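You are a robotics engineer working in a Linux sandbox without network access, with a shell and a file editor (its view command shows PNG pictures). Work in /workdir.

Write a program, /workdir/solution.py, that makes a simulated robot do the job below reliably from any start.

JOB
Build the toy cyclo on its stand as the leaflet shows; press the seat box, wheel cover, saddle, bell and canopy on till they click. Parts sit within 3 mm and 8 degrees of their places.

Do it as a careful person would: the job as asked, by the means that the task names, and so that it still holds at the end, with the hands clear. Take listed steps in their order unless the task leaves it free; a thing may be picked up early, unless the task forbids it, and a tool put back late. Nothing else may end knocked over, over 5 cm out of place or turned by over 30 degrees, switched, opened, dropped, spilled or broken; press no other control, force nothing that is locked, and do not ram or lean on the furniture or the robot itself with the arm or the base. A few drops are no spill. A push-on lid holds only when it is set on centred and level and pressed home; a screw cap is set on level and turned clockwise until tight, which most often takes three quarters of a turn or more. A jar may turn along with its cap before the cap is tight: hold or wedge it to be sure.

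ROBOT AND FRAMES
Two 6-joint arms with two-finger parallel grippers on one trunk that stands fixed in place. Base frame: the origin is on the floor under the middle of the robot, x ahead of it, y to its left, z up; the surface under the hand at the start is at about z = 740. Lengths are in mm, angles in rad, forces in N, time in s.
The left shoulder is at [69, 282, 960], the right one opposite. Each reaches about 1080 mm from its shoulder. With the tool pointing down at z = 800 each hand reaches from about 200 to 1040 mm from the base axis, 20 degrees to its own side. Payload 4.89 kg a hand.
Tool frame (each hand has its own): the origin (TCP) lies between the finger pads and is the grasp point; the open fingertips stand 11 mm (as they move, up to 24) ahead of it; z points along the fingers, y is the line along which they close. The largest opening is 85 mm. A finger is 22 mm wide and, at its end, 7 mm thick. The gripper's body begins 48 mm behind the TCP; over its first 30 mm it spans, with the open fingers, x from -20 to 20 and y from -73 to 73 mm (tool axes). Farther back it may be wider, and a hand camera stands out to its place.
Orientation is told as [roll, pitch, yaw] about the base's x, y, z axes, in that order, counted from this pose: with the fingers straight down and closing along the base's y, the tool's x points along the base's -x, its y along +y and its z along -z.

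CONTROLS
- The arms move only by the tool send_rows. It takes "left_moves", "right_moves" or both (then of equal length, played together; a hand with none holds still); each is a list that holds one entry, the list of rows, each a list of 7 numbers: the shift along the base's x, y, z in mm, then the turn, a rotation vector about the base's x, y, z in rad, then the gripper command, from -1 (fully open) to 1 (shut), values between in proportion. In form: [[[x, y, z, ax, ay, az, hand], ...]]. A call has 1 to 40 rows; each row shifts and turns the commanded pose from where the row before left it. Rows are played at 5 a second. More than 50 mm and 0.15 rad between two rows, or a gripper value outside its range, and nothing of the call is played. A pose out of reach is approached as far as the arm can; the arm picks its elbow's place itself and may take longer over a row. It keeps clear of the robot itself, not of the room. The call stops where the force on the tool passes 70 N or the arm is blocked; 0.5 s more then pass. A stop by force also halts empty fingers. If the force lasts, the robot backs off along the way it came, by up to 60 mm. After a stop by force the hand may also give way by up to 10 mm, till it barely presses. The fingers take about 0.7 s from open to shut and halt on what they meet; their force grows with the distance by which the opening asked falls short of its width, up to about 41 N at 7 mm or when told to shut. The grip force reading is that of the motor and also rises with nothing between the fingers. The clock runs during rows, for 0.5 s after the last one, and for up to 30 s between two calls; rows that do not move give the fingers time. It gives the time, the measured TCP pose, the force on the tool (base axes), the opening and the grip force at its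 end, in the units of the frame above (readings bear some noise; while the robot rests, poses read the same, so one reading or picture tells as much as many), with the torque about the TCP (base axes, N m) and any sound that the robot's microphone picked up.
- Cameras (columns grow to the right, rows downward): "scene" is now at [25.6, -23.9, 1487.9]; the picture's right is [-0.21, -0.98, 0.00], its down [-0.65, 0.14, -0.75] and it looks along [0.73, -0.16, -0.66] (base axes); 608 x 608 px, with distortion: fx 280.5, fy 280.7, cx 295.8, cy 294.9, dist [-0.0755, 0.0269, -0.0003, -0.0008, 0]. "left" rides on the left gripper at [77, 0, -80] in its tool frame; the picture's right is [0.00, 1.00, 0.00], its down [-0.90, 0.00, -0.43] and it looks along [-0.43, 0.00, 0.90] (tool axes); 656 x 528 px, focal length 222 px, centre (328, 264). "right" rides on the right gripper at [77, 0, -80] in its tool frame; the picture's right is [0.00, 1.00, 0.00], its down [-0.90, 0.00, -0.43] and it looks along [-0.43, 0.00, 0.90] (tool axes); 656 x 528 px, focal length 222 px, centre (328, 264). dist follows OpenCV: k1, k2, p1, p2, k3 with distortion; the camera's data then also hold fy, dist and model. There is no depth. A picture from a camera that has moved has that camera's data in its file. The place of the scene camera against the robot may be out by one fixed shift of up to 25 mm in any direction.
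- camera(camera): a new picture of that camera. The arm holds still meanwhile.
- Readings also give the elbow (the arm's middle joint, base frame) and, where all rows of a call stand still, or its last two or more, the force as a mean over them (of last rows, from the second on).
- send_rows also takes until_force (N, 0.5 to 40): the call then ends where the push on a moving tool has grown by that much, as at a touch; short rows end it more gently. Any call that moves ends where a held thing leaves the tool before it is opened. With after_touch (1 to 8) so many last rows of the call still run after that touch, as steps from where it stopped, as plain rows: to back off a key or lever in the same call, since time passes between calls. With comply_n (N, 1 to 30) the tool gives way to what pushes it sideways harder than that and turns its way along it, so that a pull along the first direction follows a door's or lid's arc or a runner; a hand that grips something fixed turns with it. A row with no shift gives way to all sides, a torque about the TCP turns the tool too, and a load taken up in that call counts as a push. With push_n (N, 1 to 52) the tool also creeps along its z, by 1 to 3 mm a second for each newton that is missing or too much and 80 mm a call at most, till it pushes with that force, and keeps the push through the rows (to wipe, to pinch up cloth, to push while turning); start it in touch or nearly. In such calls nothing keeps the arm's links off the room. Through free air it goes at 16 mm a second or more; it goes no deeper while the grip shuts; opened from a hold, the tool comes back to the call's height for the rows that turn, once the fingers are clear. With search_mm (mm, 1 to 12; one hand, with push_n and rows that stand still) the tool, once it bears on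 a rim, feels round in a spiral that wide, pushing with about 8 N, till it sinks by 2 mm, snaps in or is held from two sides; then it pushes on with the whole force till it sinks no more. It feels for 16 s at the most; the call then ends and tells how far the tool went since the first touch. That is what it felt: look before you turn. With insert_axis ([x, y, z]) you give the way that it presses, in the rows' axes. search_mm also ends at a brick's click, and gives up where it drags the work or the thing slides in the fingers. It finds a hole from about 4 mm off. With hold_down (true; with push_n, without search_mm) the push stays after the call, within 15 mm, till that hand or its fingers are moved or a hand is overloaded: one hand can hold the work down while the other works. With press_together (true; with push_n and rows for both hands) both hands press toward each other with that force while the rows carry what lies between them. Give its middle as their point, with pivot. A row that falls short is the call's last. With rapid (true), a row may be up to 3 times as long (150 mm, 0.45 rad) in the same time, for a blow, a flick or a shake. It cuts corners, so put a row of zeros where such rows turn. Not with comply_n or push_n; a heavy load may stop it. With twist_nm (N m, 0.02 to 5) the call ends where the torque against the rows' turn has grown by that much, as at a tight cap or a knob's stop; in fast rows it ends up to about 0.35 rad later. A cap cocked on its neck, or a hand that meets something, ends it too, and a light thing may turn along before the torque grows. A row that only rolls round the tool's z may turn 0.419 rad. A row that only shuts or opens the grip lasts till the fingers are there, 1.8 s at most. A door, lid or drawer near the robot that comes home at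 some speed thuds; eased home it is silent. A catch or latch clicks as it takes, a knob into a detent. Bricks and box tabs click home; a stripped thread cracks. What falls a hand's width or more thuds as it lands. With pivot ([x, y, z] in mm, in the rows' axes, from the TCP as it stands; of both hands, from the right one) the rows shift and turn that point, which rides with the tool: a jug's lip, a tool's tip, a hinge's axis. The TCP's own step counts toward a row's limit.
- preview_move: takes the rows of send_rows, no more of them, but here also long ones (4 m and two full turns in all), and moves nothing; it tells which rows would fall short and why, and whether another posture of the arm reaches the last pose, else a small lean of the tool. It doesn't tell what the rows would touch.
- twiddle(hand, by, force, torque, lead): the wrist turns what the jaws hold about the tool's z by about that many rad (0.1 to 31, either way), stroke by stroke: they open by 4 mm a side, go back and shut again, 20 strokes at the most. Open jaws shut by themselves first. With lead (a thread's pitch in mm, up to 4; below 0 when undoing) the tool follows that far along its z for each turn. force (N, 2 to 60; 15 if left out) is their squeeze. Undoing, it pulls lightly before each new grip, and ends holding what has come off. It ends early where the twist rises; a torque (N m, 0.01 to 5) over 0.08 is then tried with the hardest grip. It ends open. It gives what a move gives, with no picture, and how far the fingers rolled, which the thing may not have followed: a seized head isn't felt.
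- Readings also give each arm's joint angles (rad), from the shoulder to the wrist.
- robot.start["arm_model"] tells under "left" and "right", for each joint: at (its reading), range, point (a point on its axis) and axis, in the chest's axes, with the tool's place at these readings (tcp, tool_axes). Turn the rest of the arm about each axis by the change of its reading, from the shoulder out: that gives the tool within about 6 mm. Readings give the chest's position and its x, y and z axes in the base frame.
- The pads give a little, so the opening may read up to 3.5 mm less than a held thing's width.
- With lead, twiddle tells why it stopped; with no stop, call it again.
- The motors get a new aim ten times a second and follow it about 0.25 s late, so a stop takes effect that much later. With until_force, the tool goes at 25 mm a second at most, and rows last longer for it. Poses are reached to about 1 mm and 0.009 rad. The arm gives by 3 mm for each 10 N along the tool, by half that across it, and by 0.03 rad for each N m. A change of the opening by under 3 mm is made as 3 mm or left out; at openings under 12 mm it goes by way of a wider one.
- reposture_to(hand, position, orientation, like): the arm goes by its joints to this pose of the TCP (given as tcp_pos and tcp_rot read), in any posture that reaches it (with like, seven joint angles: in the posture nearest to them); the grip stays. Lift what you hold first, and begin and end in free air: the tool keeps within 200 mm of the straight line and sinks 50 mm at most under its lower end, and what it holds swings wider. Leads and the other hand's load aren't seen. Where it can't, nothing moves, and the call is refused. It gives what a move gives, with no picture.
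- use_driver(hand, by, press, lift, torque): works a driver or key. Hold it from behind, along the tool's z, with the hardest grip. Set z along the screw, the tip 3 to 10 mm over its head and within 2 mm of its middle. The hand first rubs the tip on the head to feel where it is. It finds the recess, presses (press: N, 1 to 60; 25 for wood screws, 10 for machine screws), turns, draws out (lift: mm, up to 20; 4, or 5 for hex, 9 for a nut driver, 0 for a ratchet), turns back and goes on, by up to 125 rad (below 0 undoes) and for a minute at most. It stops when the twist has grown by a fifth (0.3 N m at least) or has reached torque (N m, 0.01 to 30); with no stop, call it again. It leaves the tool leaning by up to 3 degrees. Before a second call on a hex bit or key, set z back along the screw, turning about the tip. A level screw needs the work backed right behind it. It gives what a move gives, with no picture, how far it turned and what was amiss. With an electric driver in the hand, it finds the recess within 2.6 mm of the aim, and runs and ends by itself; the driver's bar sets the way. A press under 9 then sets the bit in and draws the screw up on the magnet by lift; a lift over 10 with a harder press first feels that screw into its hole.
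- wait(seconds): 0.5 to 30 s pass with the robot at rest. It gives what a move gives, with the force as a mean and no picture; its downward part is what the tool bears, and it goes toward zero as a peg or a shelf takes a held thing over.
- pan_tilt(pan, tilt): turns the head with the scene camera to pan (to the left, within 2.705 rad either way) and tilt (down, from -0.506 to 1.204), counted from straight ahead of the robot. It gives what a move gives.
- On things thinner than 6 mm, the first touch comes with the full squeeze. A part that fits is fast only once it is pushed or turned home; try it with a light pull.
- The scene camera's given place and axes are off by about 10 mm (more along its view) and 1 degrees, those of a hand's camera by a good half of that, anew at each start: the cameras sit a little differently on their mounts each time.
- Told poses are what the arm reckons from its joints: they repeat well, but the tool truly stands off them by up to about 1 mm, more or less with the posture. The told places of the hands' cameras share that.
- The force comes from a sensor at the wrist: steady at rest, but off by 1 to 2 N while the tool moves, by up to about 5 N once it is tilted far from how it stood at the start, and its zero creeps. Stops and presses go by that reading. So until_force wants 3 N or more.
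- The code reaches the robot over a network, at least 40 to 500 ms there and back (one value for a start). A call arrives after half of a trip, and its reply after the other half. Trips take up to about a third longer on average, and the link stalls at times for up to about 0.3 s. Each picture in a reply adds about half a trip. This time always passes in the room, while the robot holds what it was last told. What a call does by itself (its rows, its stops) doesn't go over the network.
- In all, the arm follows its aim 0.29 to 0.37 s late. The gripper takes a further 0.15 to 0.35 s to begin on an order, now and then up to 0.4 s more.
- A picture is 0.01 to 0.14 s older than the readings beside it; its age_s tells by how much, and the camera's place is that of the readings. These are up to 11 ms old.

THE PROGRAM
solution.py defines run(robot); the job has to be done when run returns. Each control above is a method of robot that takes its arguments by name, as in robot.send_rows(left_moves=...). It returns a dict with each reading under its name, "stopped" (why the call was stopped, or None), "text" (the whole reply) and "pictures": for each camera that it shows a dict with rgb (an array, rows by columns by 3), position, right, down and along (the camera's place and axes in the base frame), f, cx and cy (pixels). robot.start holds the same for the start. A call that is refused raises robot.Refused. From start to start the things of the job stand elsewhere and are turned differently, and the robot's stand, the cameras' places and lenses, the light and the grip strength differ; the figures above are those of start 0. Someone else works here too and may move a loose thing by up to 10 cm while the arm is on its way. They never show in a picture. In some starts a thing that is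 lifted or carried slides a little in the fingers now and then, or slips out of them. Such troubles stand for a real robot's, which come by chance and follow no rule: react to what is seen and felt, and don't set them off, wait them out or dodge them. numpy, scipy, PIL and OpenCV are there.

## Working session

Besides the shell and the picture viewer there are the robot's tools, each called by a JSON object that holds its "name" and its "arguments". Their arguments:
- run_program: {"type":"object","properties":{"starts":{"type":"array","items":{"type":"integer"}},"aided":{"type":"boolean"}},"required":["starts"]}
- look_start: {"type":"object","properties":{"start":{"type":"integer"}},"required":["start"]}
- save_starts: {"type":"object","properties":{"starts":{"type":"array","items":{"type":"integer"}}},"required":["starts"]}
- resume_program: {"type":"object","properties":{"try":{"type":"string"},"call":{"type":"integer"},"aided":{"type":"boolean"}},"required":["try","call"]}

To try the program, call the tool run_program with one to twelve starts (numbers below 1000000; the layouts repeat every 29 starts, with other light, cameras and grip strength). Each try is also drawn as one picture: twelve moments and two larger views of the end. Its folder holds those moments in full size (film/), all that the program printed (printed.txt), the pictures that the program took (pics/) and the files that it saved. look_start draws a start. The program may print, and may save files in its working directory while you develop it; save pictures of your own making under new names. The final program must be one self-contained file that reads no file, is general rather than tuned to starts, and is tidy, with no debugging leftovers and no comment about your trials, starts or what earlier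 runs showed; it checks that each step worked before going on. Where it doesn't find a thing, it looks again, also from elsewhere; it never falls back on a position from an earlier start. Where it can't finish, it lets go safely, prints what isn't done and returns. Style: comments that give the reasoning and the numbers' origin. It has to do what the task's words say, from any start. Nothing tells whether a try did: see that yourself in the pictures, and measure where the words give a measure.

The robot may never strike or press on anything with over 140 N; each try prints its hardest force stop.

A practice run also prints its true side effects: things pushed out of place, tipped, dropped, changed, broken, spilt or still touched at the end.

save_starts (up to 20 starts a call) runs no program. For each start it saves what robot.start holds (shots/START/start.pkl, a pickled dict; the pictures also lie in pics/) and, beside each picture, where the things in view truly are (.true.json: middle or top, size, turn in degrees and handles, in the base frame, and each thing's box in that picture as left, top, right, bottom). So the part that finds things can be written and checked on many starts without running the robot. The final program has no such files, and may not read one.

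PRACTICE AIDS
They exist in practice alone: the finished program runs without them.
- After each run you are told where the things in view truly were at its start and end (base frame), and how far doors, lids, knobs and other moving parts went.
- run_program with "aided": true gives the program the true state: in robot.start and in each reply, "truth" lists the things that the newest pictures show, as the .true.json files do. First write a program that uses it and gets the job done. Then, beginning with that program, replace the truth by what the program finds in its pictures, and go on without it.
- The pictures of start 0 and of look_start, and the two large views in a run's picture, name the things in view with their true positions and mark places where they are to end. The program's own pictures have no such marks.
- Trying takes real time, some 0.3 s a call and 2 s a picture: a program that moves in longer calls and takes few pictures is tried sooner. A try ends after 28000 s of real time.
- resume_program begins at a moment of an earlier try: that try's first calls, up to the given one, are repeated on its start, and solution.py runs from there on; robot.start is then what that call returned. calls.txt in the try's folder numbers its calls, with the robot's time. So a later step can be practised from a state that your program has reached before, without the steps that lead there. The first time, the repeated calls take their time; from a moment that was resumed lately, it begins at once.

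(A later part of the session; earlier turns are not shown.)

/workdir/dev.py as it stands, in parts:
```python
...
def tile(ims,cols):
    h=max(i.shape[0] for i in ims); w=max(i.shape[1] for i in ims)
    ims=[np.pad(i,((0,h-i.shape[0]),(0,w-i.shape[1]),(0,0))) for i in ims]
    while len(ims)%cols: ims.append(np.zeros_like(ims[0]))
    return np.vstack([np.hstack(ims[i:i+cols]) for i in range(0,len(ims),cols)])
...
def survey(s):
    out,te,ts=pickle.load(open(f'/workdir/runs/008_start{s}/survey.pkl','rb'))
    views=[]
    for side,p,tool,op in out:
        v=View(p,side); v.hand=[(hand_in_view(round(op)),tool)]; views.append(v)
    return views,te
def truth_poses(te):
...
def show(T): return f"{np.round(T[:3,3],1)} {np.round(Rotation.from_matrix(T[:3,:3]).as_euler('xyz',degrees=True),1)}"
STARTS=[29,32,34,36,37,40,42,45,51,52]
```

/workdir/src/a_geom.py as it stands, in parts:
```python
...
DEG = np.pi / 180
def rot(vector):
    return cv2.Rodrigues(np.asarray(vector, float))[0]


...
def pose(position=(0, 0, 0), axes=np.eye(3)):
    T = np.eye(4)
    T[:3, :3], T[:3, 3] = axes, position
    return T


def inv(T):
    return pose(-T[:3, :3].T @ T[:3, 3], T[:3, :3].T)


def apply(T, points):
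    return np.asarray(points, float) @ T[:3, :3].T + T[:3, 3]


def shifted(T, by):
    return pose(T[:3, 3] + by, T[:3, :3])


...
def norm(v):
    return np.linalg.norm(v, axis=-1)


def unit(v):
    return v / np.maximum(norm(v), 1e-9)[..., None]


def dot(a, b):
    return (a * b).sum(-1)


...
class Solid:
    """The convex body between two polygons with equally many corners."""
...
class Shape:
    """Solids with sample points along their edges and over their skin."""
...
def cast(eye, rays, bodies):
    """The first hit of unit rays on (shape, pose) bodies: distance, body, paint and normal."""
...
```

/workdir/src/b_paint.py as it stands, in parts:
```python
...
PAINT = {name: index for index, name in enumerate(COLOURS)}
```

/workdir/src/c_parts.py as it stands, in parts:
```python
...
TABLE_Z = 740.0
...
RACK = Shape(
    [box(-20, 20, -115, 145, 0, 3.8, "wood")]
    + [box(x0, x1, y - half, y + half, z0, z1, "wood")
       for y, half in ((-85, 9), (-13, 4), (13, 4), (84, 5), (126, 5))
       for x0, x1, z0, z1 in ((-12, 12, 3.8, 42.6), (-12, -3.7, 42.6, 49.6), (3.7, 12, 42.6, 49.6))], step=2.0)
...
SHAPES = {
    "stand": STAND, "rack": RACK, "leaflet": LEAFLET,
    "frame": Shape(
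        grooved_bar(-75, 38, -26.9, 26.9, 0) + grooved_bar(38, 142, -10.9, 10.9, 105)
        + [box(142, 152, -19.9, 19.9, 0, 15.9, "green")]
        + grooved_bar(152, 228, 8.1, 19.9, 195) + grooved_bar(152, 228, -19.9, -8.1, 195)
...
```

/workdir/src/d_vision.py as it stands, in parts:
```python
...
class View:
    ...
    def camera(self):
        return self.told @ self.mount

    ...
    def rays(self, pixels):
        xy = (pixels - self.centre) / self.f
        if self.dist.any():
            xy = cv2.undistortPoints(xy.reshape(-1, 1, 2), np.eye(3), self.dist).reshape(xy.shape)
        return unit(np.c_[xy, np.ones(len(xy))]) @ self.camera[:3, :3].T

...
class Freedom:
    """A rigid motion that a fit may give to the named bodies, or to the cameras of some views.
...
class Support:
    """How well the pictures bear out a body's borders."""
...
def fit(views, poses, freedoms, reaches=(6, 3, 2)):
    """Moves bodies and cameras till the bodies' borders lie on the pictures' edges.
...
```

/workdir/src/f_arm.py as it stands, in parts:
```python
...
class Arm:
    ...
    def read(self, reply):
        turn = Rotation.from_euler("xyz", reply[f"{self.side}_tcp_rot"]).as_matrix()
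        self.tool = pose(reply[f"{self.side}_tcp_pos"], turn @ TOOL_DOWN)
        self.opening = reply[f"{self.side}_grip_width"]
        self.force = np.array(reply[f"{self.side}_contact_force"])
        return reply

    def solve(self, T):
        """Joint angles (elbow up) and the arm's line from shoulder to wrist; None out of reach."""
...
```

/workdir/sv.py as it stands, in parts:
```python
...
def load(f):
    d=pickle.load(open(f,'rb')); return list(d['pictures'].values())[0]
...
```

View /workdir/v/a.png

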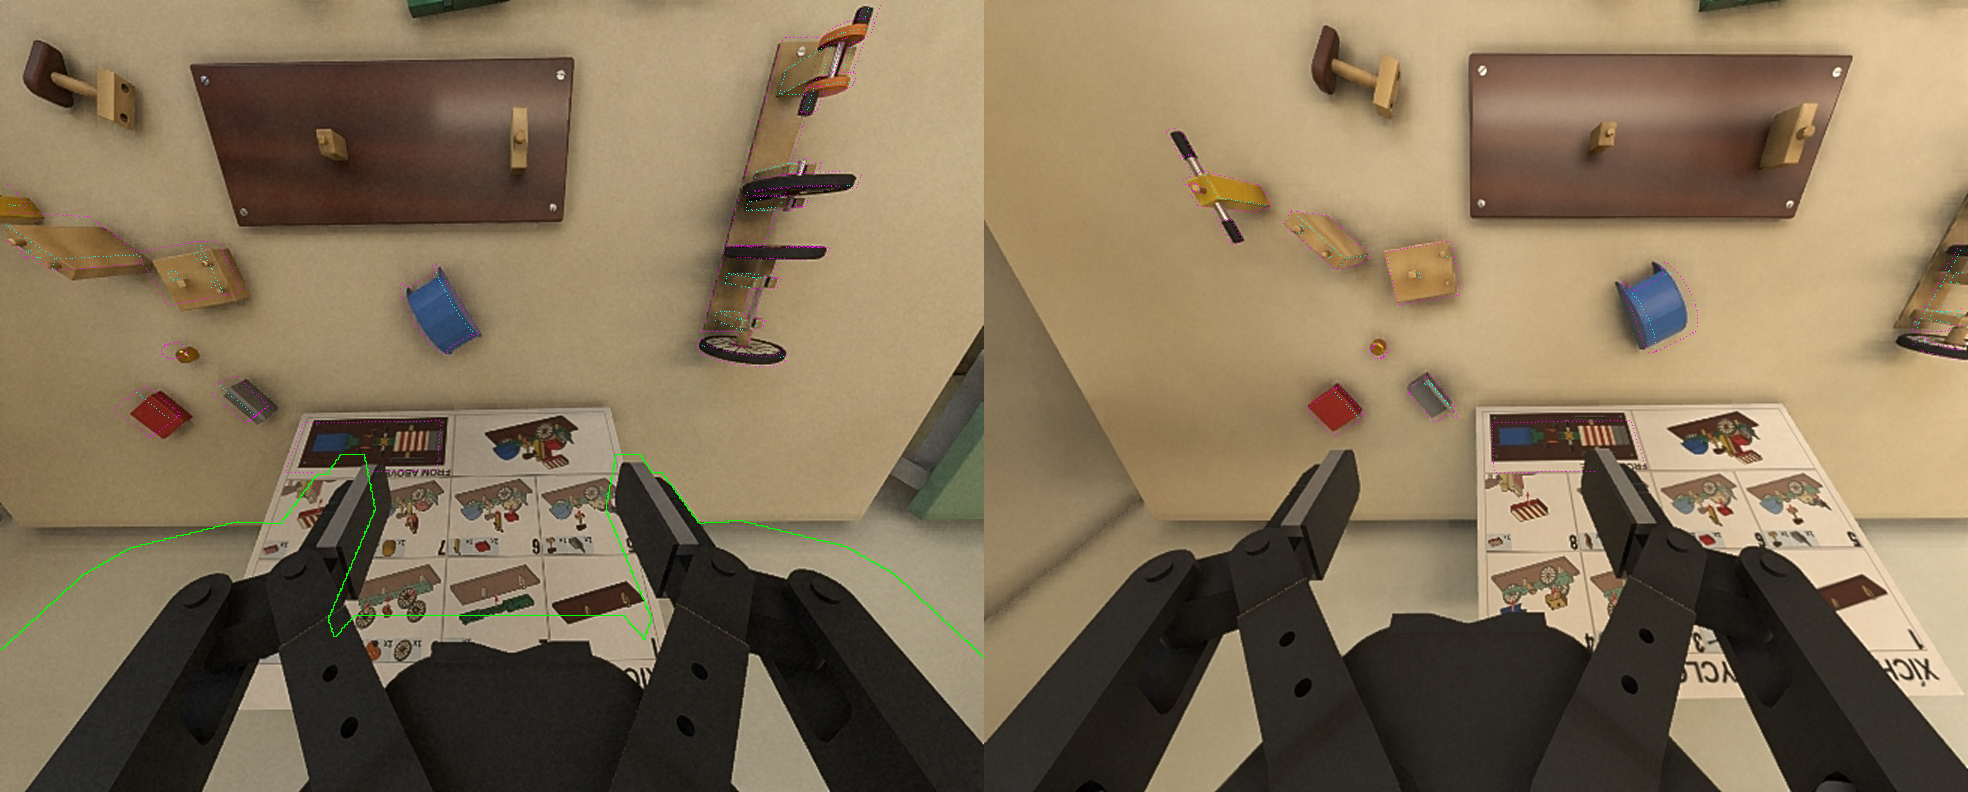

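```bash
cd /workdir; cat > t3.py <<'E'
# fit survey data from truth, gather paint statistics
from dev import *
def on_table(n,T,s=6,yaw=0.1,tilt=0.002,z=0.2): return Freedom([n],(s,s,z),(tilt,tilt,yaw),pose(apply(T,SHAPES[n].middle)))
res={}
for s in STARTS:
    views,te=survey(s); P=truth_poses(te); P.pop('leaflet',None)
    t=time.time()
    def cams(): return [Freedom([v for v in views if v.side==sd],(3,3,3),0.012) for sd in('left','right')]
    P2,sup=fit(views,P,cams()+[on_table(n,T,0.4,0.008) for n,T in P.items()],(12,7,4,2))
    print(s,round(time.time()-t,1),{n[:6]:(int(q.borders),round(q.share,2)) for n,q in sup.items()})
    print('   ',show(views[0].mount),show(views[-1].mount))
    res[s]=(P2,[v.mount for v in views])
pickle.dump(res,open('fit8.pkl','wb'))
E
python3 t3.py
```

```text
29 2.1 {'frame': (1995, np.float64(0.49)), 'front ': (852, np.float64(0.6)), 'pedal ': (353, np.float64(0.54)), 'single': (392, np.float64(0.59)), 'footre': (376, np.float64(0.68)), 'handle': (406, np.float64(0.66)), 'seat p': (352, np.float64(0.76)), 'backre': (467, np.float64(0.57)), 'seat b': (330, np.float64(0.55)), 'wheel ': (321, np.float64(0.56)), 'bell': (199, np.float64(0.65)), 'canopy': (1314, np.float64(0.56)), 'rack': (1098, np.float64(0.5))}
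    [-4.8 -0.4 -3. ] [-0.3 -0.2 -0.5] [ 1.6  2.3 11.1] [0.4 0.1 0.1]
32 1.5 {'frame': (1369, np.float64(0.64)), 'front ': (701, np.float64(0.75)), 'pedal ': (392, np.float64(0.71)), 'single': (375, np.float64(0.62)), 'footre': (250, np.float64(0.78)), 'handle': (529, np.float64(0.68)), 'seat p': (215, np.float64(0.89)), 'backre': (380, np.float64(0.65)), 'seat b': (420, np.float64(0.63)), 'wheel ': (547, np.float64(0.63)), 'bell': (162, np.float64(0.8)), 'canopy': (915, np.float64(0.86)), 'rack': (884, np.float64(0.6))}
    [-2.7 -2.1 -9.3] [-0.3 -0.4  0.6] [  1.2   2.  -10.6] [-0.5  0.4  0.1]
34 1.4 {'frame': (1646, np.float64(0.51)), 'front ': (835, np.float64(0.7)), 'pedal ': (182, np.float64(0.71)), 'single': (392, np.float64(0.71)), 'footre': (384, np.float64(0.73)), 'handle': (391, np.float64(0.69)), 'seat p': (240, np.float64(0.74)), 'backre': (589, np.float64(0.59)), 'seat b': (215, np.float64(0.38)), 'wheel ': (661, np.float64(0.64)), 'bell': (135, np.float64(0.69)), 'canopy': (1534, np.float64(0.79)), 'rack': (824, np.float64(0.61))}
    [-2.1 -2.7 12.6] [-0.1 -0.1 -0.5] [-1.8  3.4 -1.3] [-0.1  0.1 -0.6]
36 1.4 {'frame': (1432, np.float64(0.49)), 'front ': (634, np.float64(0.66)), 'pedal ': (328, np.float64(0.64)), 'single': (379, np.float64(0.63)), 'footre': (431, np.float64(0.56)), 'handle': (374, np.float64(0.54)), 'seat p': (288, np.float64(0.67)), 'backre': (479, np.float64(0.56)), 'seat b': (430, np.float64(0.58)), 'wheel ': (496, np.float64(0.53)), 'bell': (144, np.float64(0.56)), 'canopy': (1577, np.float64(0.61)), 'rack': (821, np.float64(0.51))}
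    [ 4.6 -1.8  6.5] [ 0.7  0.4 -0.4] [-0.3 -4.1  0.2] [ 0.1 -0.3  0.2]
37 1.6 {'frame': (1427, np.float64(0.65)), 'front ': (576, np.float64(0.77)), 'pedal ': (368, np.float64(0.71)), 'single': (300, np.float64(0.76)), 'footre': (255, np.float64(0.65)), 'handle': (361, np.float64(0.71)), 'seat p': (196, np.float64(0.89)), 'backre': (572, np.float64(0.64)), 'seat b': (487, np.float64(0.56)), 'wheel ': (322, np.float64(0.58)), 'bell': (167, np.float64(0.79)), 'canopy': (810, np.float64(0.82)), 'rack': (847, np.float64(0.65))}
    [-0.6  0.9 -7.1] [-0.2 -0.1  0.7] [ 0.2  6.7 -4. ] [-0.4 -0.3 -0.5]
40 1.6 {'frame': (2468, np.float64(0.58)), 'front ': (618, np.float64(0.74)), 'pedal ': (364, np.float64(0.7)), 'single': (362, np.float64(0.76)), 'footre': (259, np.float64(0.78)), 'handle': (321, np.float64(0.72)), 'seat p': (327, np.float64(0.75)), 'backre': (431, np.float64(0.61)), 'seat b': (294, np.float64(0.66)), 'wheel ': (414, np.float64(0.67)), 'bell': (170, np.float64(0.8)), 'canopy': (879, np.float64(0.77)), 'rack': (880, np.float64(0.63))}
    [-2.6  1.  -7.4] [0.3 0.  0.4] [4.7 0.8 4.4] [ 0.2 -0.1 -0.3]
42 1.6 {'frame': (1880, np.float64(0.58)), 'front ': (746, np.float64(0.68)), 'pedal ': (363, np.float64(0.66)), 'single': (387, np.float64(0.6)), 'footre': (324, np.float64(0.7)), 'handle': (390, np.float64(0.68)), 'seat p': (261, np.float64(0.83)), 'backre': (381, np.float64(0.6)), 'seat b': (225, np.float64(0.65)), 'wheel ': (562, np.float64(0.57)), 'bell': (148, np.float64(0.72)), 'canopy': (1816, np.float64(0.71)), 'rack': (968, np.float64(0.58))}
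    [-4.4  4.4 -5.2] [-0.2  0.4  0.6] [ 1.4  1.7 -3.2] [-0.2 -0.1 -0.2]
45 1.2 {'frame': (1388, np.float64(0.44)), 'front ': (795, np.float64(0.66)), 'pedal ': (242, np.float64(0.63)), 'single': (364, np.float64(0.72)), 'footre': (337, np.float64(0.77)), 'handle': (465, np.float64(0.68)), 'seat p': (228, np.float64(0.73)), 'backre': (281, np.float64(0.61)), 'seat b': (324, np.float64(0.48)), 'wheel ': (477, np.float64(0.58)), 'bell': (148, np.float64(0.56)), 'canopy': (1272, np.float64(0.68)), 'rack': (904, np.float64(0.59))}
    [-1.   3.9  1.1] [ 0.1 -0.2  0.1] [0.1 2.2 1.6] [ 0.6  0.  -0.2]
51 1.6 {'frame': (1338, np.float64(0.6)), 'front ': (675, np.float64(0.72)), 'pedal ': (316, np.float64(0.64)), 'single': (314, np.float64(0.76)), 'footre': (444, np.float64(0.64)), 'handle': (368, np.float64(0.66)), 'seat p': (271, np.float64(0.86)), 'backre': (620, np.float64(0.58)), 'seat b': (250, np.float64(0.73)), 'wheel ': (375, np.float64(0.6)), 'bell': (104, np.float64(0.61)), 'canopy': (812, np.float64(0.62)), 'rack': (788, np.float64(0.62))}
    [2.3 1.5 3.4] [ 0.4 -0.6  0.1] [ -1.5   0.1 -10.7] [ 0.2 -0.4  0. ]
52 1.3 {'frame': (1747, np.float64(0.53)), 'front ': (800, np.float64(0.75)), 'pedal ': (371, np.float64(0.68)), 'single': (392, np.float64(0.62)), 'footre': (414, np.float64(0.8)), 'handle': (747, np.float64(0.71)), 'seat p': (290, np.float64(0.75)), 'backre': (416, np.float64(0.67)), 'seat b': (228, np.float64(0.53)), 'wheel ': (353, np.float64(0.53)), 'bell': (207, np.float64(0.76)), 'canopy': (1191, np.float64(0.79)), 'rack': (851, np.float64(0.62))}
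    [ 1.6 -0.7  2.3] [ 0.2 -0.2 -0.5] [ 0.8 -4.6 -5.1] [-0.3 -0.2 -0.5]
```

```bash
cd /workdir; cat > t4.py <<'E'
from dev import *
res=pickle.load(open('fit8.pkl','rb'))
def table_tint(tints,pix,ok):
    u,v=(pix/328-(1,0.6)).T
    B=np.c_[np.ones(len(u)),u,v,u*u,u*v,v*v]
    t=tints[ok]; b=B[ok]
    level=np.median(t[t[:,0]>np.median(t[:,0])],0); c=np.zeros((6,3))
    for sp in (2,1.5,1,1):
        w=np.exp(-0.5*(((t-level-b@c)/(sp*np.array([0.08,0.02,0.03])))**2).sum(1))
        c=np.linalg.solve(b.T@(b*w[:,None])+np.diag([1e-6,1,1,1,1,1])*0.002*len(t),b.T@(w[:,None]*(t-level)))
    return level+B@c
pix=np.stack(np.meshgrid(np.arange(0,656,2),np.arange(0,528,2)),-1).reshape(-1,2)
D={p:[] for p in PAINT}; ims=[]
for s in STARTS:
    views,te=survey(s); P,mounts=res[s]; P=dict(P); P['leaflet']=truth_poses(te)['leaflet']
    for k,(v,m) in enumerate(zip(views,mounts)):
        v.mount=m; rays=v.rays(pix.astype(float)); eye=v.camera[:3,3]
        far,own,paint,nrm=cast(eye,rays,[(SHAPES[n],T) for n,T in P.items()]+v.hand)
        g=eye+rays*((740-eye[2])/np.minimum(rays[:,2],-1e-3))[:,None]
        ok=(g[:,0]>320)&(g[:,0]<1050)&(g[:,1]>-700)&(g[:,1]<P['rack'][1,3]+80)&(paint!=PAINT['hand'])
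        t=v.tints[pix[:,1],pix[:,0]]; bg=table_tint(t,pix,ok); d=t-bg
        lab=paint.reshape(264,328).astype('u1'); inner=(cv2.erode(lab,np.ones((3,3)))==cv2.dilate(lab,np.ones((3,3)))).ravel()
        near=cv2.dilate((own>=0).reshape(264,328).astype('u1'),np.ones((9,9))).ravel()>0
        for p,i in PAINT.items():
            m=(paint==i)&inner
            if p=='table': m&=ok&near
            if p=='gold': m=(paint==i)&(cv2.erode((lab==i).astype('u1'),np.ones((2,2))).ravel()>0)
            D[p].append(np.c_[d[m],np.full(m.sum(),s)])
        if k==6 and len(ims)<8: ims.append((128+d.reshape(264,328,3)*(200,600,500)).clip(0,255).astype('u1'))
        if k==6: print(s,np.exp(np.median(bg,0)))
import matplotlib; matplotlib.use('Agg'); import matplotlib.pyplot as plt
fig,ax=plt.subplots(1,3,figsize=(19,7))
col=dict(table='c',green='g',blue='b',red='r',yellow='y',gold='darkgoldenrod',orange='orange',wood='peru',brown='brown',grey='grey',black='k',cream='lime',paper='m')
for p,c in col.items():
    a=np.vstack(D[p]); a=a[np.random.permutation(len(a))[:1500]]
    if not len(a): continue
    print(p,len(a),np.median(a[:,:3],0),(np.percentile(a[:,:3],84,0)-np.percentile(a[:,:3],16,0))/2)
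    for x,(i,j) in zip(ax,((1,2),(0,1),(0,2))): x.scatter(a[:,i],a[:,j],s=2,c=c)
plt.tight_layout(); plt.savefig('v/a.png',dpi=100); cv2.imwrite('v/b.png',tile(ims,4))
pickle.dump(D,open('colours.pkl','wb'))
E
rm -f v/a.png v/b.png; python3 t4.py
```

```text
29 [155.4    1.12   1.28]
32 [161.9    1.15   1.32]
34 [126.64   1.17   1.3 ]
36 [166.71   1.11   1.23]
37 [148.16   1.13   1.28]
40 [167.78   1.1    1.21]
42 [159.37   1.06   1.27]
45 [159.39   1.12   1.23]Traceback (most recent call last):
  File "/workdir/t4.py", line 15, in <module>
    views,te=survey(s); P,mounts=res[s]; P=dict(P); P['leaflet']=truth_poses(te)['leaflet']
                                                                 ~~~~~~~~~~~~~~~^^^^^^^^^^^
KeyError: 'leaflet'
```

View /workdir/v/a.png

```text
The path /workdir/v/a.png does not exist. Please provide a valid path.
```

```bash
cd /workdir; sed -i "s/P\['leaflet'\]=truth_poses(te)\['leaflet'\]/P.update({n:T for n,T in truth_poses(te).items() if n=='leaflet'})/" t4.py; python3 t4.py
```

```text
29 [155.4    1.12   1.28]
32 [161.9    1.15   1.32]
34 [126.64   1.17   1.3 ]
36 [166.71   1.11   1.23]
37 [148.16   1.13   1.28]
40 [167.78   1.1    1.21]
42 [159.37   1.06   1.27]
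45 [159.39   1.12   1.23]
51 [201.59   1.13   1.25]
52 [165.53   1.13   1.25]Traceback (most recent call last):
  File "/workdir/t4.py", line 31, in <module>
    import matplotlib; matplotlib.use('Agg'); import matplotlib.pyplot as plt
    ^^^^^^^^^^^^^^^^^
ModuleNotFoundError: No module named 'matplotlib'
```

View /workdir/v/a.png

```text
The path /workdir/v/a.png does not exist. Please provide a valid path.
```

```bash
cd /workdir; python3 - <<'E'
s=open('t4.py').read()
s=s[:s.index('import matplotlib')]+"pickle.dump(D,open('colours.pkl','wb')); cv2.imwrite('v/b.png',tile(ims,4))\n"
open('t4.py','w').write(s)
E
python3 t4.py >/dev/null; cat > t5.py <<'E'
from dev import *
D=pickle.load(open('colours.pkl','rb'))
col=dict(table=(255,255,0),green=(0,160,0),blue=(255,0,0),red=(0,0,255),yellow=(0,220,220),gold=(0,100,140),orange=(0,140,255),wood=(120,170,220),brown=(40,40,130),grey=(128,128,128),black=(0,0,0),cream=(0,255,0),paper=(255,0,255))
rng=[(-2.2,0.5),(-0.9,1.2),(-0.9,1.6)]
ims=[np.full((620,620,3),255,'u1') for _ in range(3)]
for p,c in col.items():
    a=np.vstack(D[p]); a=a[np.random.permutation(len(a))[:2500]]
    if not len(a): continue
    print(p,len(a),np.median(a[:,:3],0),(np.percentile(a[:,:3],84,0)-np.percentile(a[:,:3],16,0))/2, 'between starts',np.std([np.median(a[a[:,3]==s,:3],0) for s in STARTS if (a[:,3]==s).any()],0))
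    for im,(i,j) in zip(ims,((1,2),(0,1),(0,2))):
        x=((a[:,i]-rng[i][0])/(rng[i][1]-rng[i][0])*619).clip(0,619).astype(int); y=619-((a[:,j]-rng[j][0])/(rng[j][1]-rng[j][0])*619).clip(0,619).astype(int)
        im[y,x]=c
cv2.imwrite('v/a.png',tile(ims,3))
E
python3 t5.py
```

```text
table 2500 [-0.08  0.    0.  ] [0.12 0.01 0.01] between starts [0.01 0.   0.  ]
green 2500 [-0.73 -0.52  0.09] [0.28 0.13 0.04] between starts [0.06 0.07 0.02]
blue 2500 [-0.53 -0.4  -0.55] [0.17 0.08 0.06] between starts [0.02 0.02 0.01]
red 2500 [-0.73  0.87 -0.06] [0.15 0.12 0.04] between starts [0.03 0.02 0.01]
yellow 2500 [-0.53  0.15  0.88] [0.1  0.02 0.16] between starts [0.03 0.01 0.03]
gold 958 [-0.69  0.21  0.74] [0.23 0.06 0.3 ] between starts [0.06 0.02 0.11]
orange 872 [-0.64  0.45  0.51] [0.22 0.04 0.12] between starts [0.05 0.02 0.06]
wood 2500 [-0.41  0.11  0.2 ] [0.21 0.02 0.05] between starts [0.03 0.   0.01]
brown 2500 [-1.    0.16 -0.06] [0.28 0.14 0.08] between starts [0.05 0.02 0.01]
grey 2500 [-0.45 -0.04 -0.12] [0.16 0.02 0.03] between starts [0.07 0.01 0.01]
black 2500 [-1.2  -0.03 -0.12] [0.16 0.03 0.04] between starts [0.03 0.01 0.02]
cream 2500 [-0.29  0.01  0.01] [0.32 0.02 0.03] between starts [0.12 0.01 0.01]
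paper 2500 [ 0.1  -0.03 -0.11] [0.31 0.05 0.05] between starts [0.04 0.   0.01]
```

View /workdir/v/a.png

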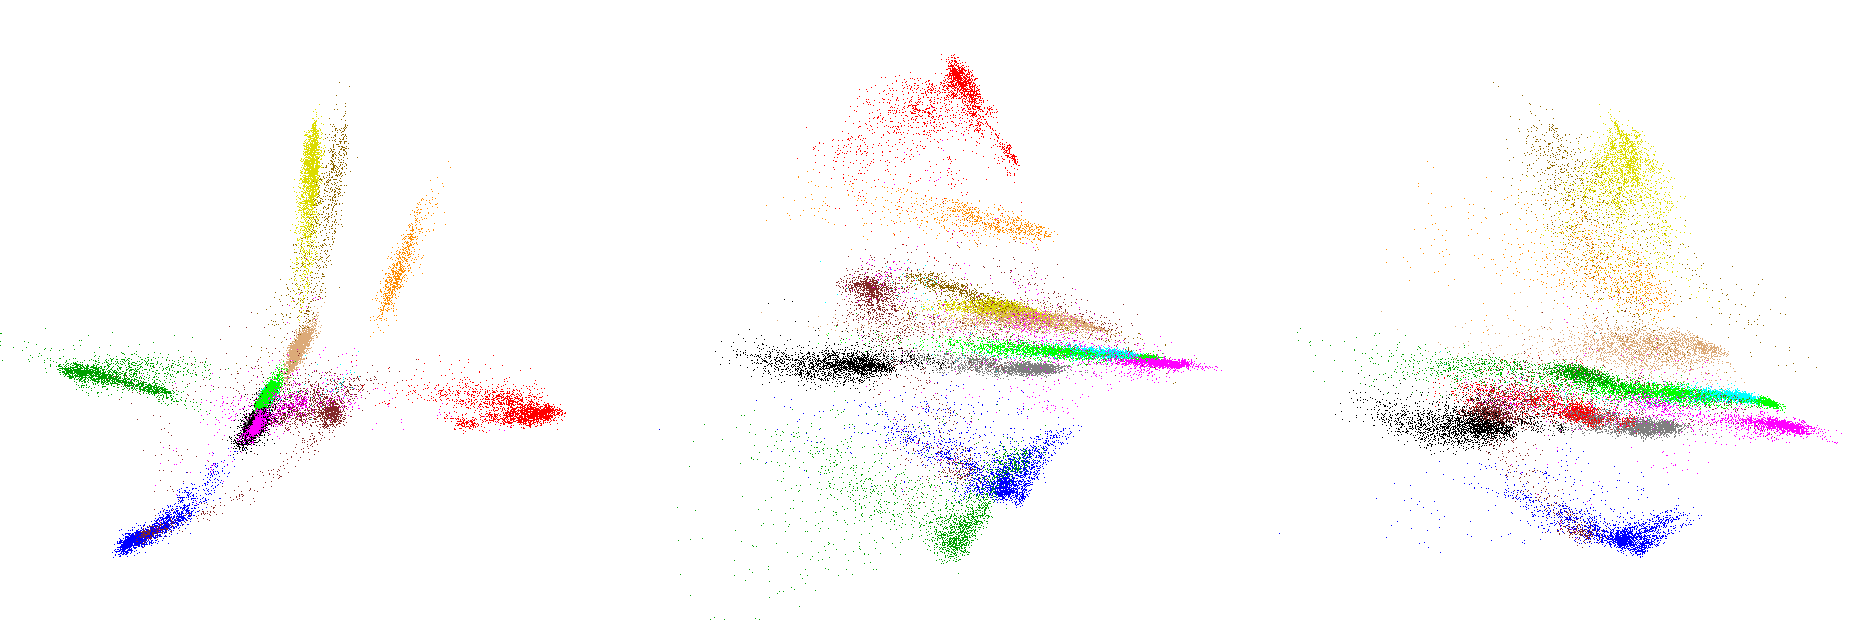

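```bash
cd /workdir; cat > src/b_paint.py <<'E'


# How each paint differs from the table top in a picture: in log brightness, log red/green
# and log green/blue (medians over the kit), and how far gloss spreads it toward plain grey.
PAINTS = {
    "table": (-0.08, 0.0, 0.0, 0.03), "green": (-0.73, -0.5, 0.09, 0.16), "blue": (-0.53, -0.38, -0.53, 0.13),
    "red": (-0.73, 0.85, -0.06, 0.16), "yellow": (-0.53, 0.15, 0.85, 0.18), "gold": (-0.69, 0.21, 0.74, 0.25),
    "orange": (-0.64, 0.45, 0.51, 0.14), "wood": (-0.41, 0.11, 0.2, 0.06), "brown": (-1.0, 0.17, -0.06, 0.11),
    "grey": (-0.5, -0.04, -0.12, 0.04), "black": (-1.3, -0.03, -0.12, 0.05), "cream": (-0.05, 0.0, 0.0, 0.03),
    "steel": (-0.45, -0.02, -0.08, 0.04), "paper": (0.15, -0.03, -0.12, 0.04), "hand": (-1.3, -0.03, -0.12, 0.05),
}
PAINT = {name: index for index, name in enumerate(PAINTS)}
TINTS, GLOSS = np.split(np.array(list(PAINTS.values())), [3], axis=1)
E
sed -i '/^TINTS = tint(list/d' src/d_vision.py
cat > src/e_find.py <<'E'


# ----------------------------------------------------------------------------
# Finding things on the table
# ----------------------------------------------------------------------------

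WORK_AREA = np.array([(230, -800), (1130, 540)])  # the part of the table that the hands reach
SIGHTS = unit(np.array([d for d in itertools.product((-2, -1, 0, 1, 2), repeat=3) if max(map(abs, d)) == 2], float))
RANDOM = np.random.default_rng(0)


def in_work_area(points):
    return ((points[..., :2] > WORK_AREA[0]) & (points[..., :2] < WORK_AREA[1])).all(-1)


class Canvas:
    """A view at half size: how well each pixel matches each paint, and what is known to be there."""

    def __init__(self, view):
        self.view, self.eye = view, view.camera[:3, 3]
        rows, self.columns = view.rgb.shape[0] // 2, view.rgb.shape[1] // 2
        pixels = 2.0 * np.mgrid[:self.columns, :rows].T.reshape(-1, 2)
        self.rays = view.rays(pixels)
        self.hand_far, _, self.hand_paint, _ = cast(self.eye, self.rays, view.hand)
        ground = self.eye + self.rays * ((TABLE_Z - self.eye[2]) / np.minimum(self.rays[:, 2:], -1e-3))
        self.usable = in_work_area(ground) & np.isinf(self.hand_far)
        tints = view.tints[:2 * rows:2, :2 * self.columns:2].reshape(-1, 3)
        self.match = self._matches(tints - self._table_tint(tints, pixels / view.centre - 1))
        self.drawn = {}

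    def _table_tint(self, tints, at):
        """The table is the main bright thing in view; a quadratic follows its lighting."""
        u, v = at.T
        terms = np.c_[np.ones(len(u)), u, v, u * u, u * v, v * v]
        t, b = tints[self.usable][::5], terms[self.usable][::5]
        level, bend = np.median(t[t[:, 0] >= np.median(t[:, 0])], 0), np.zeros((6, 3))
        for width in (2, 1.5, 1, 1):
            weight = np.exp(-0.5 * norm((t - level - b @ bend) / np.multiply(width, (0.08, 0.02, 0.03))) ** 2)[:, None]
            stiffness = np.diag([1e-6, 1, 1, 1, 1, 1]) * 0.002 * len(t)
            bend = np.linalg.solve(b.T @ (b * weight) + stiffness, b.T @ (weight * (t - level)))
        return level + terms @ bend

    @staticmethod
    def _matches(tints):
        """Per paint and pixel, 1 where no paint fits better, falling to 0."""
        likelihood = []
        for mean, (gloss,) in zip(TINTS, GLOSS):
            a, b = unit(mean[1:] - TINTS[PAINT["grey"], 1:] + 1e-3)
            scale = np.array([(1 / 0.27, 0, 0), np.array((0, a, b)) / gloss, np.array((0, -b, a)) / (0.012 + 0.3 * gloss)])
            miss = (tints - mean).astype(np.float32) @ scale.T.astype(np.float32)
            likelihood.append((1 + dot(miss, miss) / 5) ** -4 / np.float32(gloss))
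        return (likelihood / np.maximum(np.max(likelihood, 0), 0.02)) ** 0.7

    def explain(self, poses):
        """Takes these bodies as known; gain is then what each paint would explain better."""
        self.far, paint = self.hand_far, self.hand_paint
        for name, T in poses.items():
            if name not in self.drawn or self.drawn[name][0] is not T:
                far, _, painted, _ = cast(self.eye, self.rays, [(SHAPES[name], T)])
                self.drawn[name] = T, far.astype(np.float32), painted.astype(np.uint8)
            _, far, painted = self.drawn[name]
            self.far, paint = np.minimum(self.far, far), np.where(far < self.far, painted, paint)
        self.gain = self.match - self.match[paint, np.arange(len(paint))]


@functools.cache
def skin_in_sight(shape):
    """Some skin points, their paints, and the area that each shows toward each of SIGHTS."""
    k = np.linspace(0, len(shape.skin) - 1, min(len(shape.skin), 320)).astype(int)
    points, areas = shape.skin[k], []
    for way in SIGHTS:
        eye = shape.middle + 3000 * way
        far = cast(eye, unit(points - eye), [(shape, np.eye(4))])[0]
        areas.append(np.maximum(shape.skin_normal[k] @ way, 0) * (far > norm(points - eye) - 0.5))
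    areas = np.array(areas) * shape.skin_area.sum() / len(k)
    keep = (areas.max(0) > 0) & ~np.isin(shape.skin_paint[k], [PAINT["cream"], PAINT["steel"]])  # these tell nothing
    return points[keep], shape.skin_paint[k][keep], areas[:, keep]


@functools.cache
def resting_poses(shape):
    """The ways in which a shape can lie on the table, at the origin; the upright one first."""
    volumes = [ConvexHull(s.corners).volume for s in shape.solids]
    weight_at = np.average([s.middle for s in shape.solids], axis=0, weights=volumes)
    hull = ConvexHull(shape.corners)
    height = -(hull.equations[:, :3] @ weight_at + hull.equations[:, 3])
    downs = [-Z]
    for k in np.argsort(height):
        down = hull.equations[k, :3]
        foot = weight_at + height[k] * down
        if (hull.equations[:, :3] @ foot + hull.equations[:, 3]).max() < 0.01 and max(np.dot(downs, down)) < 0.9:
            downs.append(down)
    turns = [pose(axes=Rotation.align_vectors([-Z], [down])[0].as_matrix()) for down in downs]
    return [shifted(T, -np.r_[apply(T, shape.middle)[:2], apply(T, shape.corners)[:, 2].min() - TABLE_Z]) for T in turns]


def lying(rests, states):
    """Poses from rows of x, y, yaw and the index of a resting pose."""
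    T = np.tile(np.eye(4), (len(states), 1, 1))
    T[:, :3, :3] = Rotation.from_rotvec(states[:, 2:3] * Z).as_matrix()
    T[:, :2, 3] = states[:, :2]
    return T @ np.array(rests)[states[:, 3].astype(int)]


def painted_area(canvases, shape, poses):
    """Per pose: the area (mm2, summed over the views) that it explains, and that which it shows."""
    points, paints, areas = skin_in_sight(shape)
    explained, shown = np.zeros(len(poses)), np.zeros(len(poses))
    for canvas in canvases:
        T = inv(canvas.view.camera) @ poses
        local = points @ T[:, :3, :3].transpose(0, 2, 1) + T[:, None, :3, 3]
        way = -np.einsum("hi,hij->hj", T[:, :3, :3] @ shape.middle + T[:, :3, 3], T[:, :3, :3])
        at = canvas.view.pixels(local)
        inside = canvas.view.inside(at)
        column, row = np.moveaxis(np.where(inside[..., None], at / 2 + 0.5, 0).astype(int), -1, 0)
        k = row * canvas.columns + column
        area = areas[(way @ SIGHTS.T).argmax(1)] * (inside & (dot(local, local) < canvas.far[k] ** 2))
        explained += dot(area, canvas.gain[paints, k])
        shown += area.sum(1)
    return explained, shown


def first_guesses(canvases, shape, rests, count):
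    """Random poses that each put a skin point on the ray of a pixel with that point's paint."""
    points, paints, _ = skin_in_sight(shape)
    states = [np.zeros((0, 4))]
    for canvas, paint in itertools.product(canvases, np.unique(paints)):
        pixels, own = np.flatnonzero(canvas.usable & (canvas.gain[paint] > 0.6)), points[paints == paint]
        n = min(int(count / len(canvases) * len(own) / len(points)) + 1, 30 * len(pixels))
        if n:
            state = np.c_[np.zeros((n, 2)), RANDOM.uniform(0, 2 * np.pi, n), RANDOM.integers(len(rests), size=n)]
            T, rays = lying(rests, state), canvas.rays[RANDOM.choice(pixels, n)]
            point = np.einsum("hij,hj->hi", T[:, :3, :3], RANDOM.choice(own, n)) + T[:, :3, 3]
            state[:, :2] = (canvas.eye + rays * (point[:, 2:] - canvas.eye[2]) / rays[:, 2:] - point)[:, :2]
            states.append(state)
    return np.vstack(states)


def distinct(states, scores, apart, count):
    """The indices of the best states that differ from each other."""
    chosen, order = [], np.argsort(-scores)
    while len(order) and len(chosen) < count:
        chosen.append(order[0])
        off = states[order] - states[order[0]]
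        order = order[(norm(off[:, :2]) > apart) | (np.cos(off[:, 2]) < 0.9) | (off[:, 3] != 0)]
    return chosen


def climb(canvases, shape, rests, states, steps):
    """Improves each state by random steps of falling size (mm)."""
    for step in steps:
        tries = states[:, None] + RANDOM.normal(size=(len(states), 10, 4)) * (step, step, 1.5 * step / shape.radius, 0)
        tries[:, 0] = states
        scores = painted_area(canvases, shape, lying(rests, tries.reshape(-1, 4)))[0].reshape(-1, 10)
        states = tries[np.arange(len(states)), scores.argmax(1)]
    return states, scores.max(1)


def search(canvases, shape, rests):
    """The few poses on the table at which a shape explains most of the pictures."""
    states = first_guesses(canvases, shape, rests, 1600 * min(len(rests), 3))
    states = states[in_work_area(states)]
    if not len(states):
        return []
    scores = painted_area(canvases, shape, lying(rests, states))[0]
    reach = min(0.25 * shape.radius + 3, 30)
    states, scores = climb(canvases, shape, rests, states[distinct(states, scores, reach, 24)], np.geomspace(reach, 3, 6))
    # Most parts look much the same turned round, so the best place gets all turns and rests.
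    best = states[scores.argmax()]
    turns = [(*best[:2], best[2] + k * np.pi / 2, rest) for k in range(4) for rest in range(len(rests))]
    states = np.vstack([states[distinct(states, scores, reach, 6)], turns])
    states, scores = climb(canvases, shape, rests, states, np.geomspace(0.7 * reach, 0.7, 10))
    return list(lying(rests, states[[k for k in distinct(states, scores, reach, 4) if scores[k] > 0.7 * scores.max()]]))


def on_table(name, T, shift=5.0):
    """The freedom of a thing on the table; how it tilts on another side than its foot is less sure."""
    upright = T[2, 2] > 0.999
    tilt, lift = (0.002, 0.2) if upright else (0.04, 0.7)
    turn = min(2 * shift / SHAPES[name].radius, 0.3)
    return Freedom([name], (shift, shift, lift), (tilt, tilt, turn), pose(apply(T, SHAPES[name].middle)))


def find(canvases, name, known, rests):
    """The best pose for a thing, the share of its area that shows its paints, and its borders' support."""
    for canvas in canvases:
        canvas.explain(known)
    shape, views, results = SHAPES[name], [canvas.view for canvas in canvases], []
    for T in search(canvases, shape, rests):
        poses, support = fit(views, {**known, name: T}, [on_table(name, T)], (5, 3, 2))
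        explained, shown = np.ravel(painted_area(canvases, shape, poses[name][None]))
        results.append((poses[name], explained, explained / max(shown, 1), support[name]))
    if not results:
        return None, 0.0, Support()
    most_area = max(max(r[1] for r in results), 1)
    most_evidence = max(max(r[3].evidence for r in results), 10)
    T, _, share, support = max(results, key=lambda r: 2 * r[1] / most_area + r[3].evidence / most_evidence)
    return T, share, support
E
python3 - <<'E'
s=open('/workdir/src/c_parts.py').read()
s+='''
# Where the turning parts hang in their rack, each turned by 15 degrees about its axle.
IN_RACK = {name: pose((0, y, 45.7), rot(-15 * DEG * Y))
           for name, y in (("single wheel", 0), ("pedal crank", -85), ("front wheel pair", 105))}
SHAPES["loaded rack"] = Shape(RACK.solids + [Solid(*np.split(apply(T, s.corners), 2), s.paint, s.bevel)
                                             for name, T in IN_RACK.items() for s in SHAPES[name].solids], step=2.0)
'''
open('/workdir/src/c_parts.py','w').write(s)
E
cat > t6.py <<'E'
from dev import *
res=pickle.load(open('fit8.pkl','rb'))
ORDER=["stand","leaflet","loaded rack","frame","wheel cover","canopy","seat pad","handlebar","backrest","seat box","saddle","footrest","bell"]
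print([len(resting_poses(SHAPES[n])) for n in ORDER[3:]]); 
for r in resting_poses(SHAPES['saddle']): print(show(r))
for s in map(int,sys.argv[1:]):
    views,te=survey(s); P,mounts=res[s]; P=dict(P); P.update({n:T for n,T in truth_poses(te).items() if n=='leaflet'}); P['loaded rack']=P['rack']
    for v,m in zip(views,mounts): v.mount=m
    t=time.time(); C=[Canvas(v) for v in views]; print(s,'canvas',round(time.time()-t,1)); known={}
    for n in ORDER:
        t=time.time(); rests=resting_poses(SHAPES[n]); T,share,sup=find(C,n,known,rests if n=='saddle' else rests[:1])
        if T is None: print(n,'none'); continue
        known[n]=T
        print(f"  {n:12} {time.time()-t:.1f}s area {share:.2f} edges {sup.share:.2f} of {sup.borders:.0f} ev {sup.evidence:.0f}",show(inv(P[n])@T) if n in P else show(T))
E
python3 t6.py 32 29
```

```text
[6, 4, 6, 6, 7, 6, 7, 6, 7, 19]
[  2.2   0.  740. ] [0. 0. 0.]
[  2.2  33.6 749.9] [85.2  0.   0. ]
[  2.2 -33.6 749.9] [-85.2   0.    0. ]
[-33.7   0.  758.9] [ 0.  89.5  0. ]
[ 33.8   0.  758.8] [  0. -85.   0.]
[ -2.2   0.  807.5] [180.   0. 180.]
32 canvas 0.7
  stand        1.3s area 0.89 edges 0.80 of 2772 ev 1266 [620.1 122.1 739.9] [ -0.   0. -90.]
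  leaflet      1.0s area 0.60 edges 0.68 of 1452 ev 402 [ 3.  -2.  -0.5] [-0.4 -0.  -0.9]
  loaded rack  1.0s area 0.58 edges 0.73 of 2431 ev 892 [0.1 0.  0. ] [ 0.  -0.  -0.3]
  frame        1.2s area 0.90 edges 0.81 of 1370 ev 646 [-0.1 -0.  -0. ] [0. 0. 0.]
  wheel cover  1.2s area 0.91 edges 0.78 of 546 ev 237 [ 0. -0. -0.] [-0.   0.  -0.2]
  canopy       0.7s area 0.59 edges 0.91 of 914 ev 474 [-0.   0.1 -0. ] [ 0.  0. -0.]
  seat pad     1.0s area 0.88 edges 0.95 of 219 ev 144 [-0.   0.1  0. ] [  0.   -0.  -90.1]
  handlebar    0.9s area 0.52 edges 0.76 of 525 ev 187 [ 0. -0. -0.] [  -0.    0. -180.]
  backrest     1.0s area 0.84 edges 0.74 of 394 ev 170 [-0.1 -0.  -0. ] [-0.   0.   0.2]
  seat box     1.1s area 0.94 edges 0.74 of 420 ev 204 [0.  0.1 0. ] [ 0.   0.  -0.1]
  saddle       2.5s area 0.83 edges 0.64 of 576 ev 190 [ 582.9 -241.   752.5] [ 89.6  -8.7 -18.6]
  footrest     1.0s area 0.51 edges 0.79 of 263 ev 136 [ 0.1  0.1 -0. ] [0.  0.  0.3]
  bell         1.1s area 0.74 edges 0.87 of 170 ev 81 [0.1 0.1 0. ] [-0.   0.   8.8]
29 canvas 0.6
  stand        1.2s area 0.88 edges 0.70 of 2353 ev 707 [669.9  22.2 740. ] [  0.   0. -90.]
  leaflet      1.2s area 0.61 edges 0.59 of 1434 ev 278 [ 2.1 -0.9 -1.1] [-0.2  0.  -0.9]
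  loaded rack  0.9s area 0.52 edges 0.64 of 2703 ev 747 [0.3 0.  0.1] [ 0.  -0.  -0.2]
  frame        1.1s area 0.88 edges 0.72 of 1922 ev 870 [0. 0. 0.] [0. 0. 0.]
  wheel cover  1.2s area 0.90 edges 0.74 of 333 ev 124 [ 0.1  0.1 -0. ] [ 0.   0.  -0.1]
  canopy       1.0s area 0.24 edges 0.10 of 1469 ev -460 [-49.1 -94.   -0.1] [ 0.  -0.  39.2]
  seat pad     1.1s area -0.04 edges 0.56 of 176 ev 29 [ 0.1  0.1 -0.1] [  0.   -0.  179.6]
  handlebar    1.0s area 0.55 edges 0.79 of 406 ev 143 [-0.1 -0.  -0. ] [  -0.   -0. -180.]
  backrest     1.1s area 0.82 edges 0.71 of 478 ev 161 [-0.1 -0.  -0. ] [-0.  -0.  -0.1]
  seat box     1.2s area 0.96 edges 0.73 of 330 ev 168 [ 0.  -0.1 -0. ] [-0.   0.  -0.2]
  saddle       2.6s area 0.84 edges 0.55 of 372 ev 57 [ 689.7 -564.4  752.5] [ 89.1  -4.9 111.4]
  footrest     1.1s area 0.72 edges 0.75 of 376 ev 143 [-0.   0.1  0. ] [ 0.  -0.  -0.2]
  bell         1.1s area 0.73 edges 0.84 of 189 ev 84 [0.2 0.1 0. ] [  0.   -0.  -36.6]
```

```bash
cd /workdir; python3 - <<'E'
import pickle,numpy as np
d=pickle.load(open('shots/3/start.pkl','rb'))
print([k for k in d]); 
for s in('left','right'): print({k:np.round(v,3).tolist() for k,v in d['arm_model'][s].items()})
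E
head -c 1500 runs/007_start2/printed.txt; sed -n 1,12p runs/007_start2/calls.txt | cut -c1-250; grep -i -o "stop[^\"]\{0,160\}" runs/007_start2/printed.txt | sort | uniq -c | sort -rn | head -5
```

```text
['stopped', 'text', 'time_s', 'left_tcp_pos', 'left_tcp_rot', 'left_contact_force', 'left_ft_torque', 'left_grip_width', 'left_finger_force', 'left_joint angles', 'left_elbow', 'right_tcp_pos', 'right_tcp_rot', 'right_contact_force', 'right_ft_torque', 'right_grip_width', 'right_finger_force', 'right_joint angles', 'right_elbow', 'chest position', 'chest axes', 'head pan, tilt', 'pictures', 'arm_model']
85 85.2 0.0
68 68.4 0.1
50 50.4 0.0
30 30.4 0.1
15 15.1 0.1
0 0.0 23.5
85 84.8 0.1
30 30.4 0.2
seat_box 54.0 31.6 [0.2, 0.0, -0.5] [419.3, -16.2, 763.3]
   54.0 [-0.3, -1.1, -0.9] [0.17, -0.04, -0.01]
cover 46.8 31.5 [0.0, -0.1, -0.4] [446.2, -347.3, 769.8]
   46.8 [0.4, -0.8, -0.7] [0.12, 0.06, -0.01]
canopy 54.0 32.0 [0.6, -0.9, -0.3] [684.0, 37.8, 763.8]
   54.0 [0.0, -0.5, -0.4] [0.09, 0.0, -0.02]
pad 49.9 31.8 [-0.1, -0.1, 0.3] [767.3, -205.1, 764.2]
   49.9 [0.0, -1.3, 0.0] [0.17, 0.01, -0.03]
STOP stopped in row 2 (right hand): the force on the tool passed its limit at 77 N (the readings are from after the stop); the commanded pose is now the measured one
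foot 0.0 25.8 [-1.9, -0.7, 3.9] [603.1, -210.2, 779.8]
   0.0 [-0.5, -0.3, -1.2] [0.07, -0.08, -0.02]
back 0.0 22.2 [0.0, -1.4, 1.0] [676.8, -192.1, 810.8]
   0.0 [-0.2, -0.6, -0.5] [0.11, -0.04, -0.03]
bar 19.9 31.2 [-0.1, -0.8, 0.2] [536.6, -267.2, 821.9]
   19.9 [-0.2, -0.4, -1.8] [0.09, -0.03, 0.0]
STOP stopped in row 1 (right hand): the held thing left the tool; the commanded pose is now the measured one
bell 25.6 20.3 [0.5, -0.6, 0.4] [710.6, -297.4, 768.2]
   0.0 [0.6, -0.8, -0.6] [0.11, 0.08, 0.0]
frame 22.1 [0.2, 1.0, 4.0] [-0.03, 0.26, 0.04]
   22.1 [0.7, 0.0, -2.4] [0.01, 0.08, -0.02]
STOP stopped in row 11 (right hand): the arm was blocked; the commanded pose is now the measured one
1 2.1 s send_rows
2 4.3 s send_rows
3 8.6 s send_rows
4 11.9 s send_rows
5 14.5 s send_rows
6 16.2 s send_rows
7 16.5 s camera
8 16.9 s camera
9 19.0 s send_rows
10 19.3 s camera
11 19.8 s camera
12 21.9 s send_rows
      1 STOP stopped in row 2 (right hand): the force on the tool passed its limit at 77 N (the readings are from after the stop); the commanded pose is now the measured on
      1 STOP stopped in row 11 (right hand): the arm was blocked; the commanded pose is now the measured one
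      1 STOP stopped in row 1 (right hand): the held thing left the tool; the commanded pose is now the measured oneTraceback (most recent call last):
  File "<stdin>", line 4, in <module>
    return _wrapfunc(a, 'round', decimals=decimals, out=out)
    return _wrapit(obj, method, *args, **kwds)
    result = getattr(arr, method)(*args, **kwds)
numpy._core._exceptions._UFuncOutputCastingError: Cannot cast ufunc 'multiply' output from dtype('float64') to dtype('bool') with casting rule 'same_kind'
```

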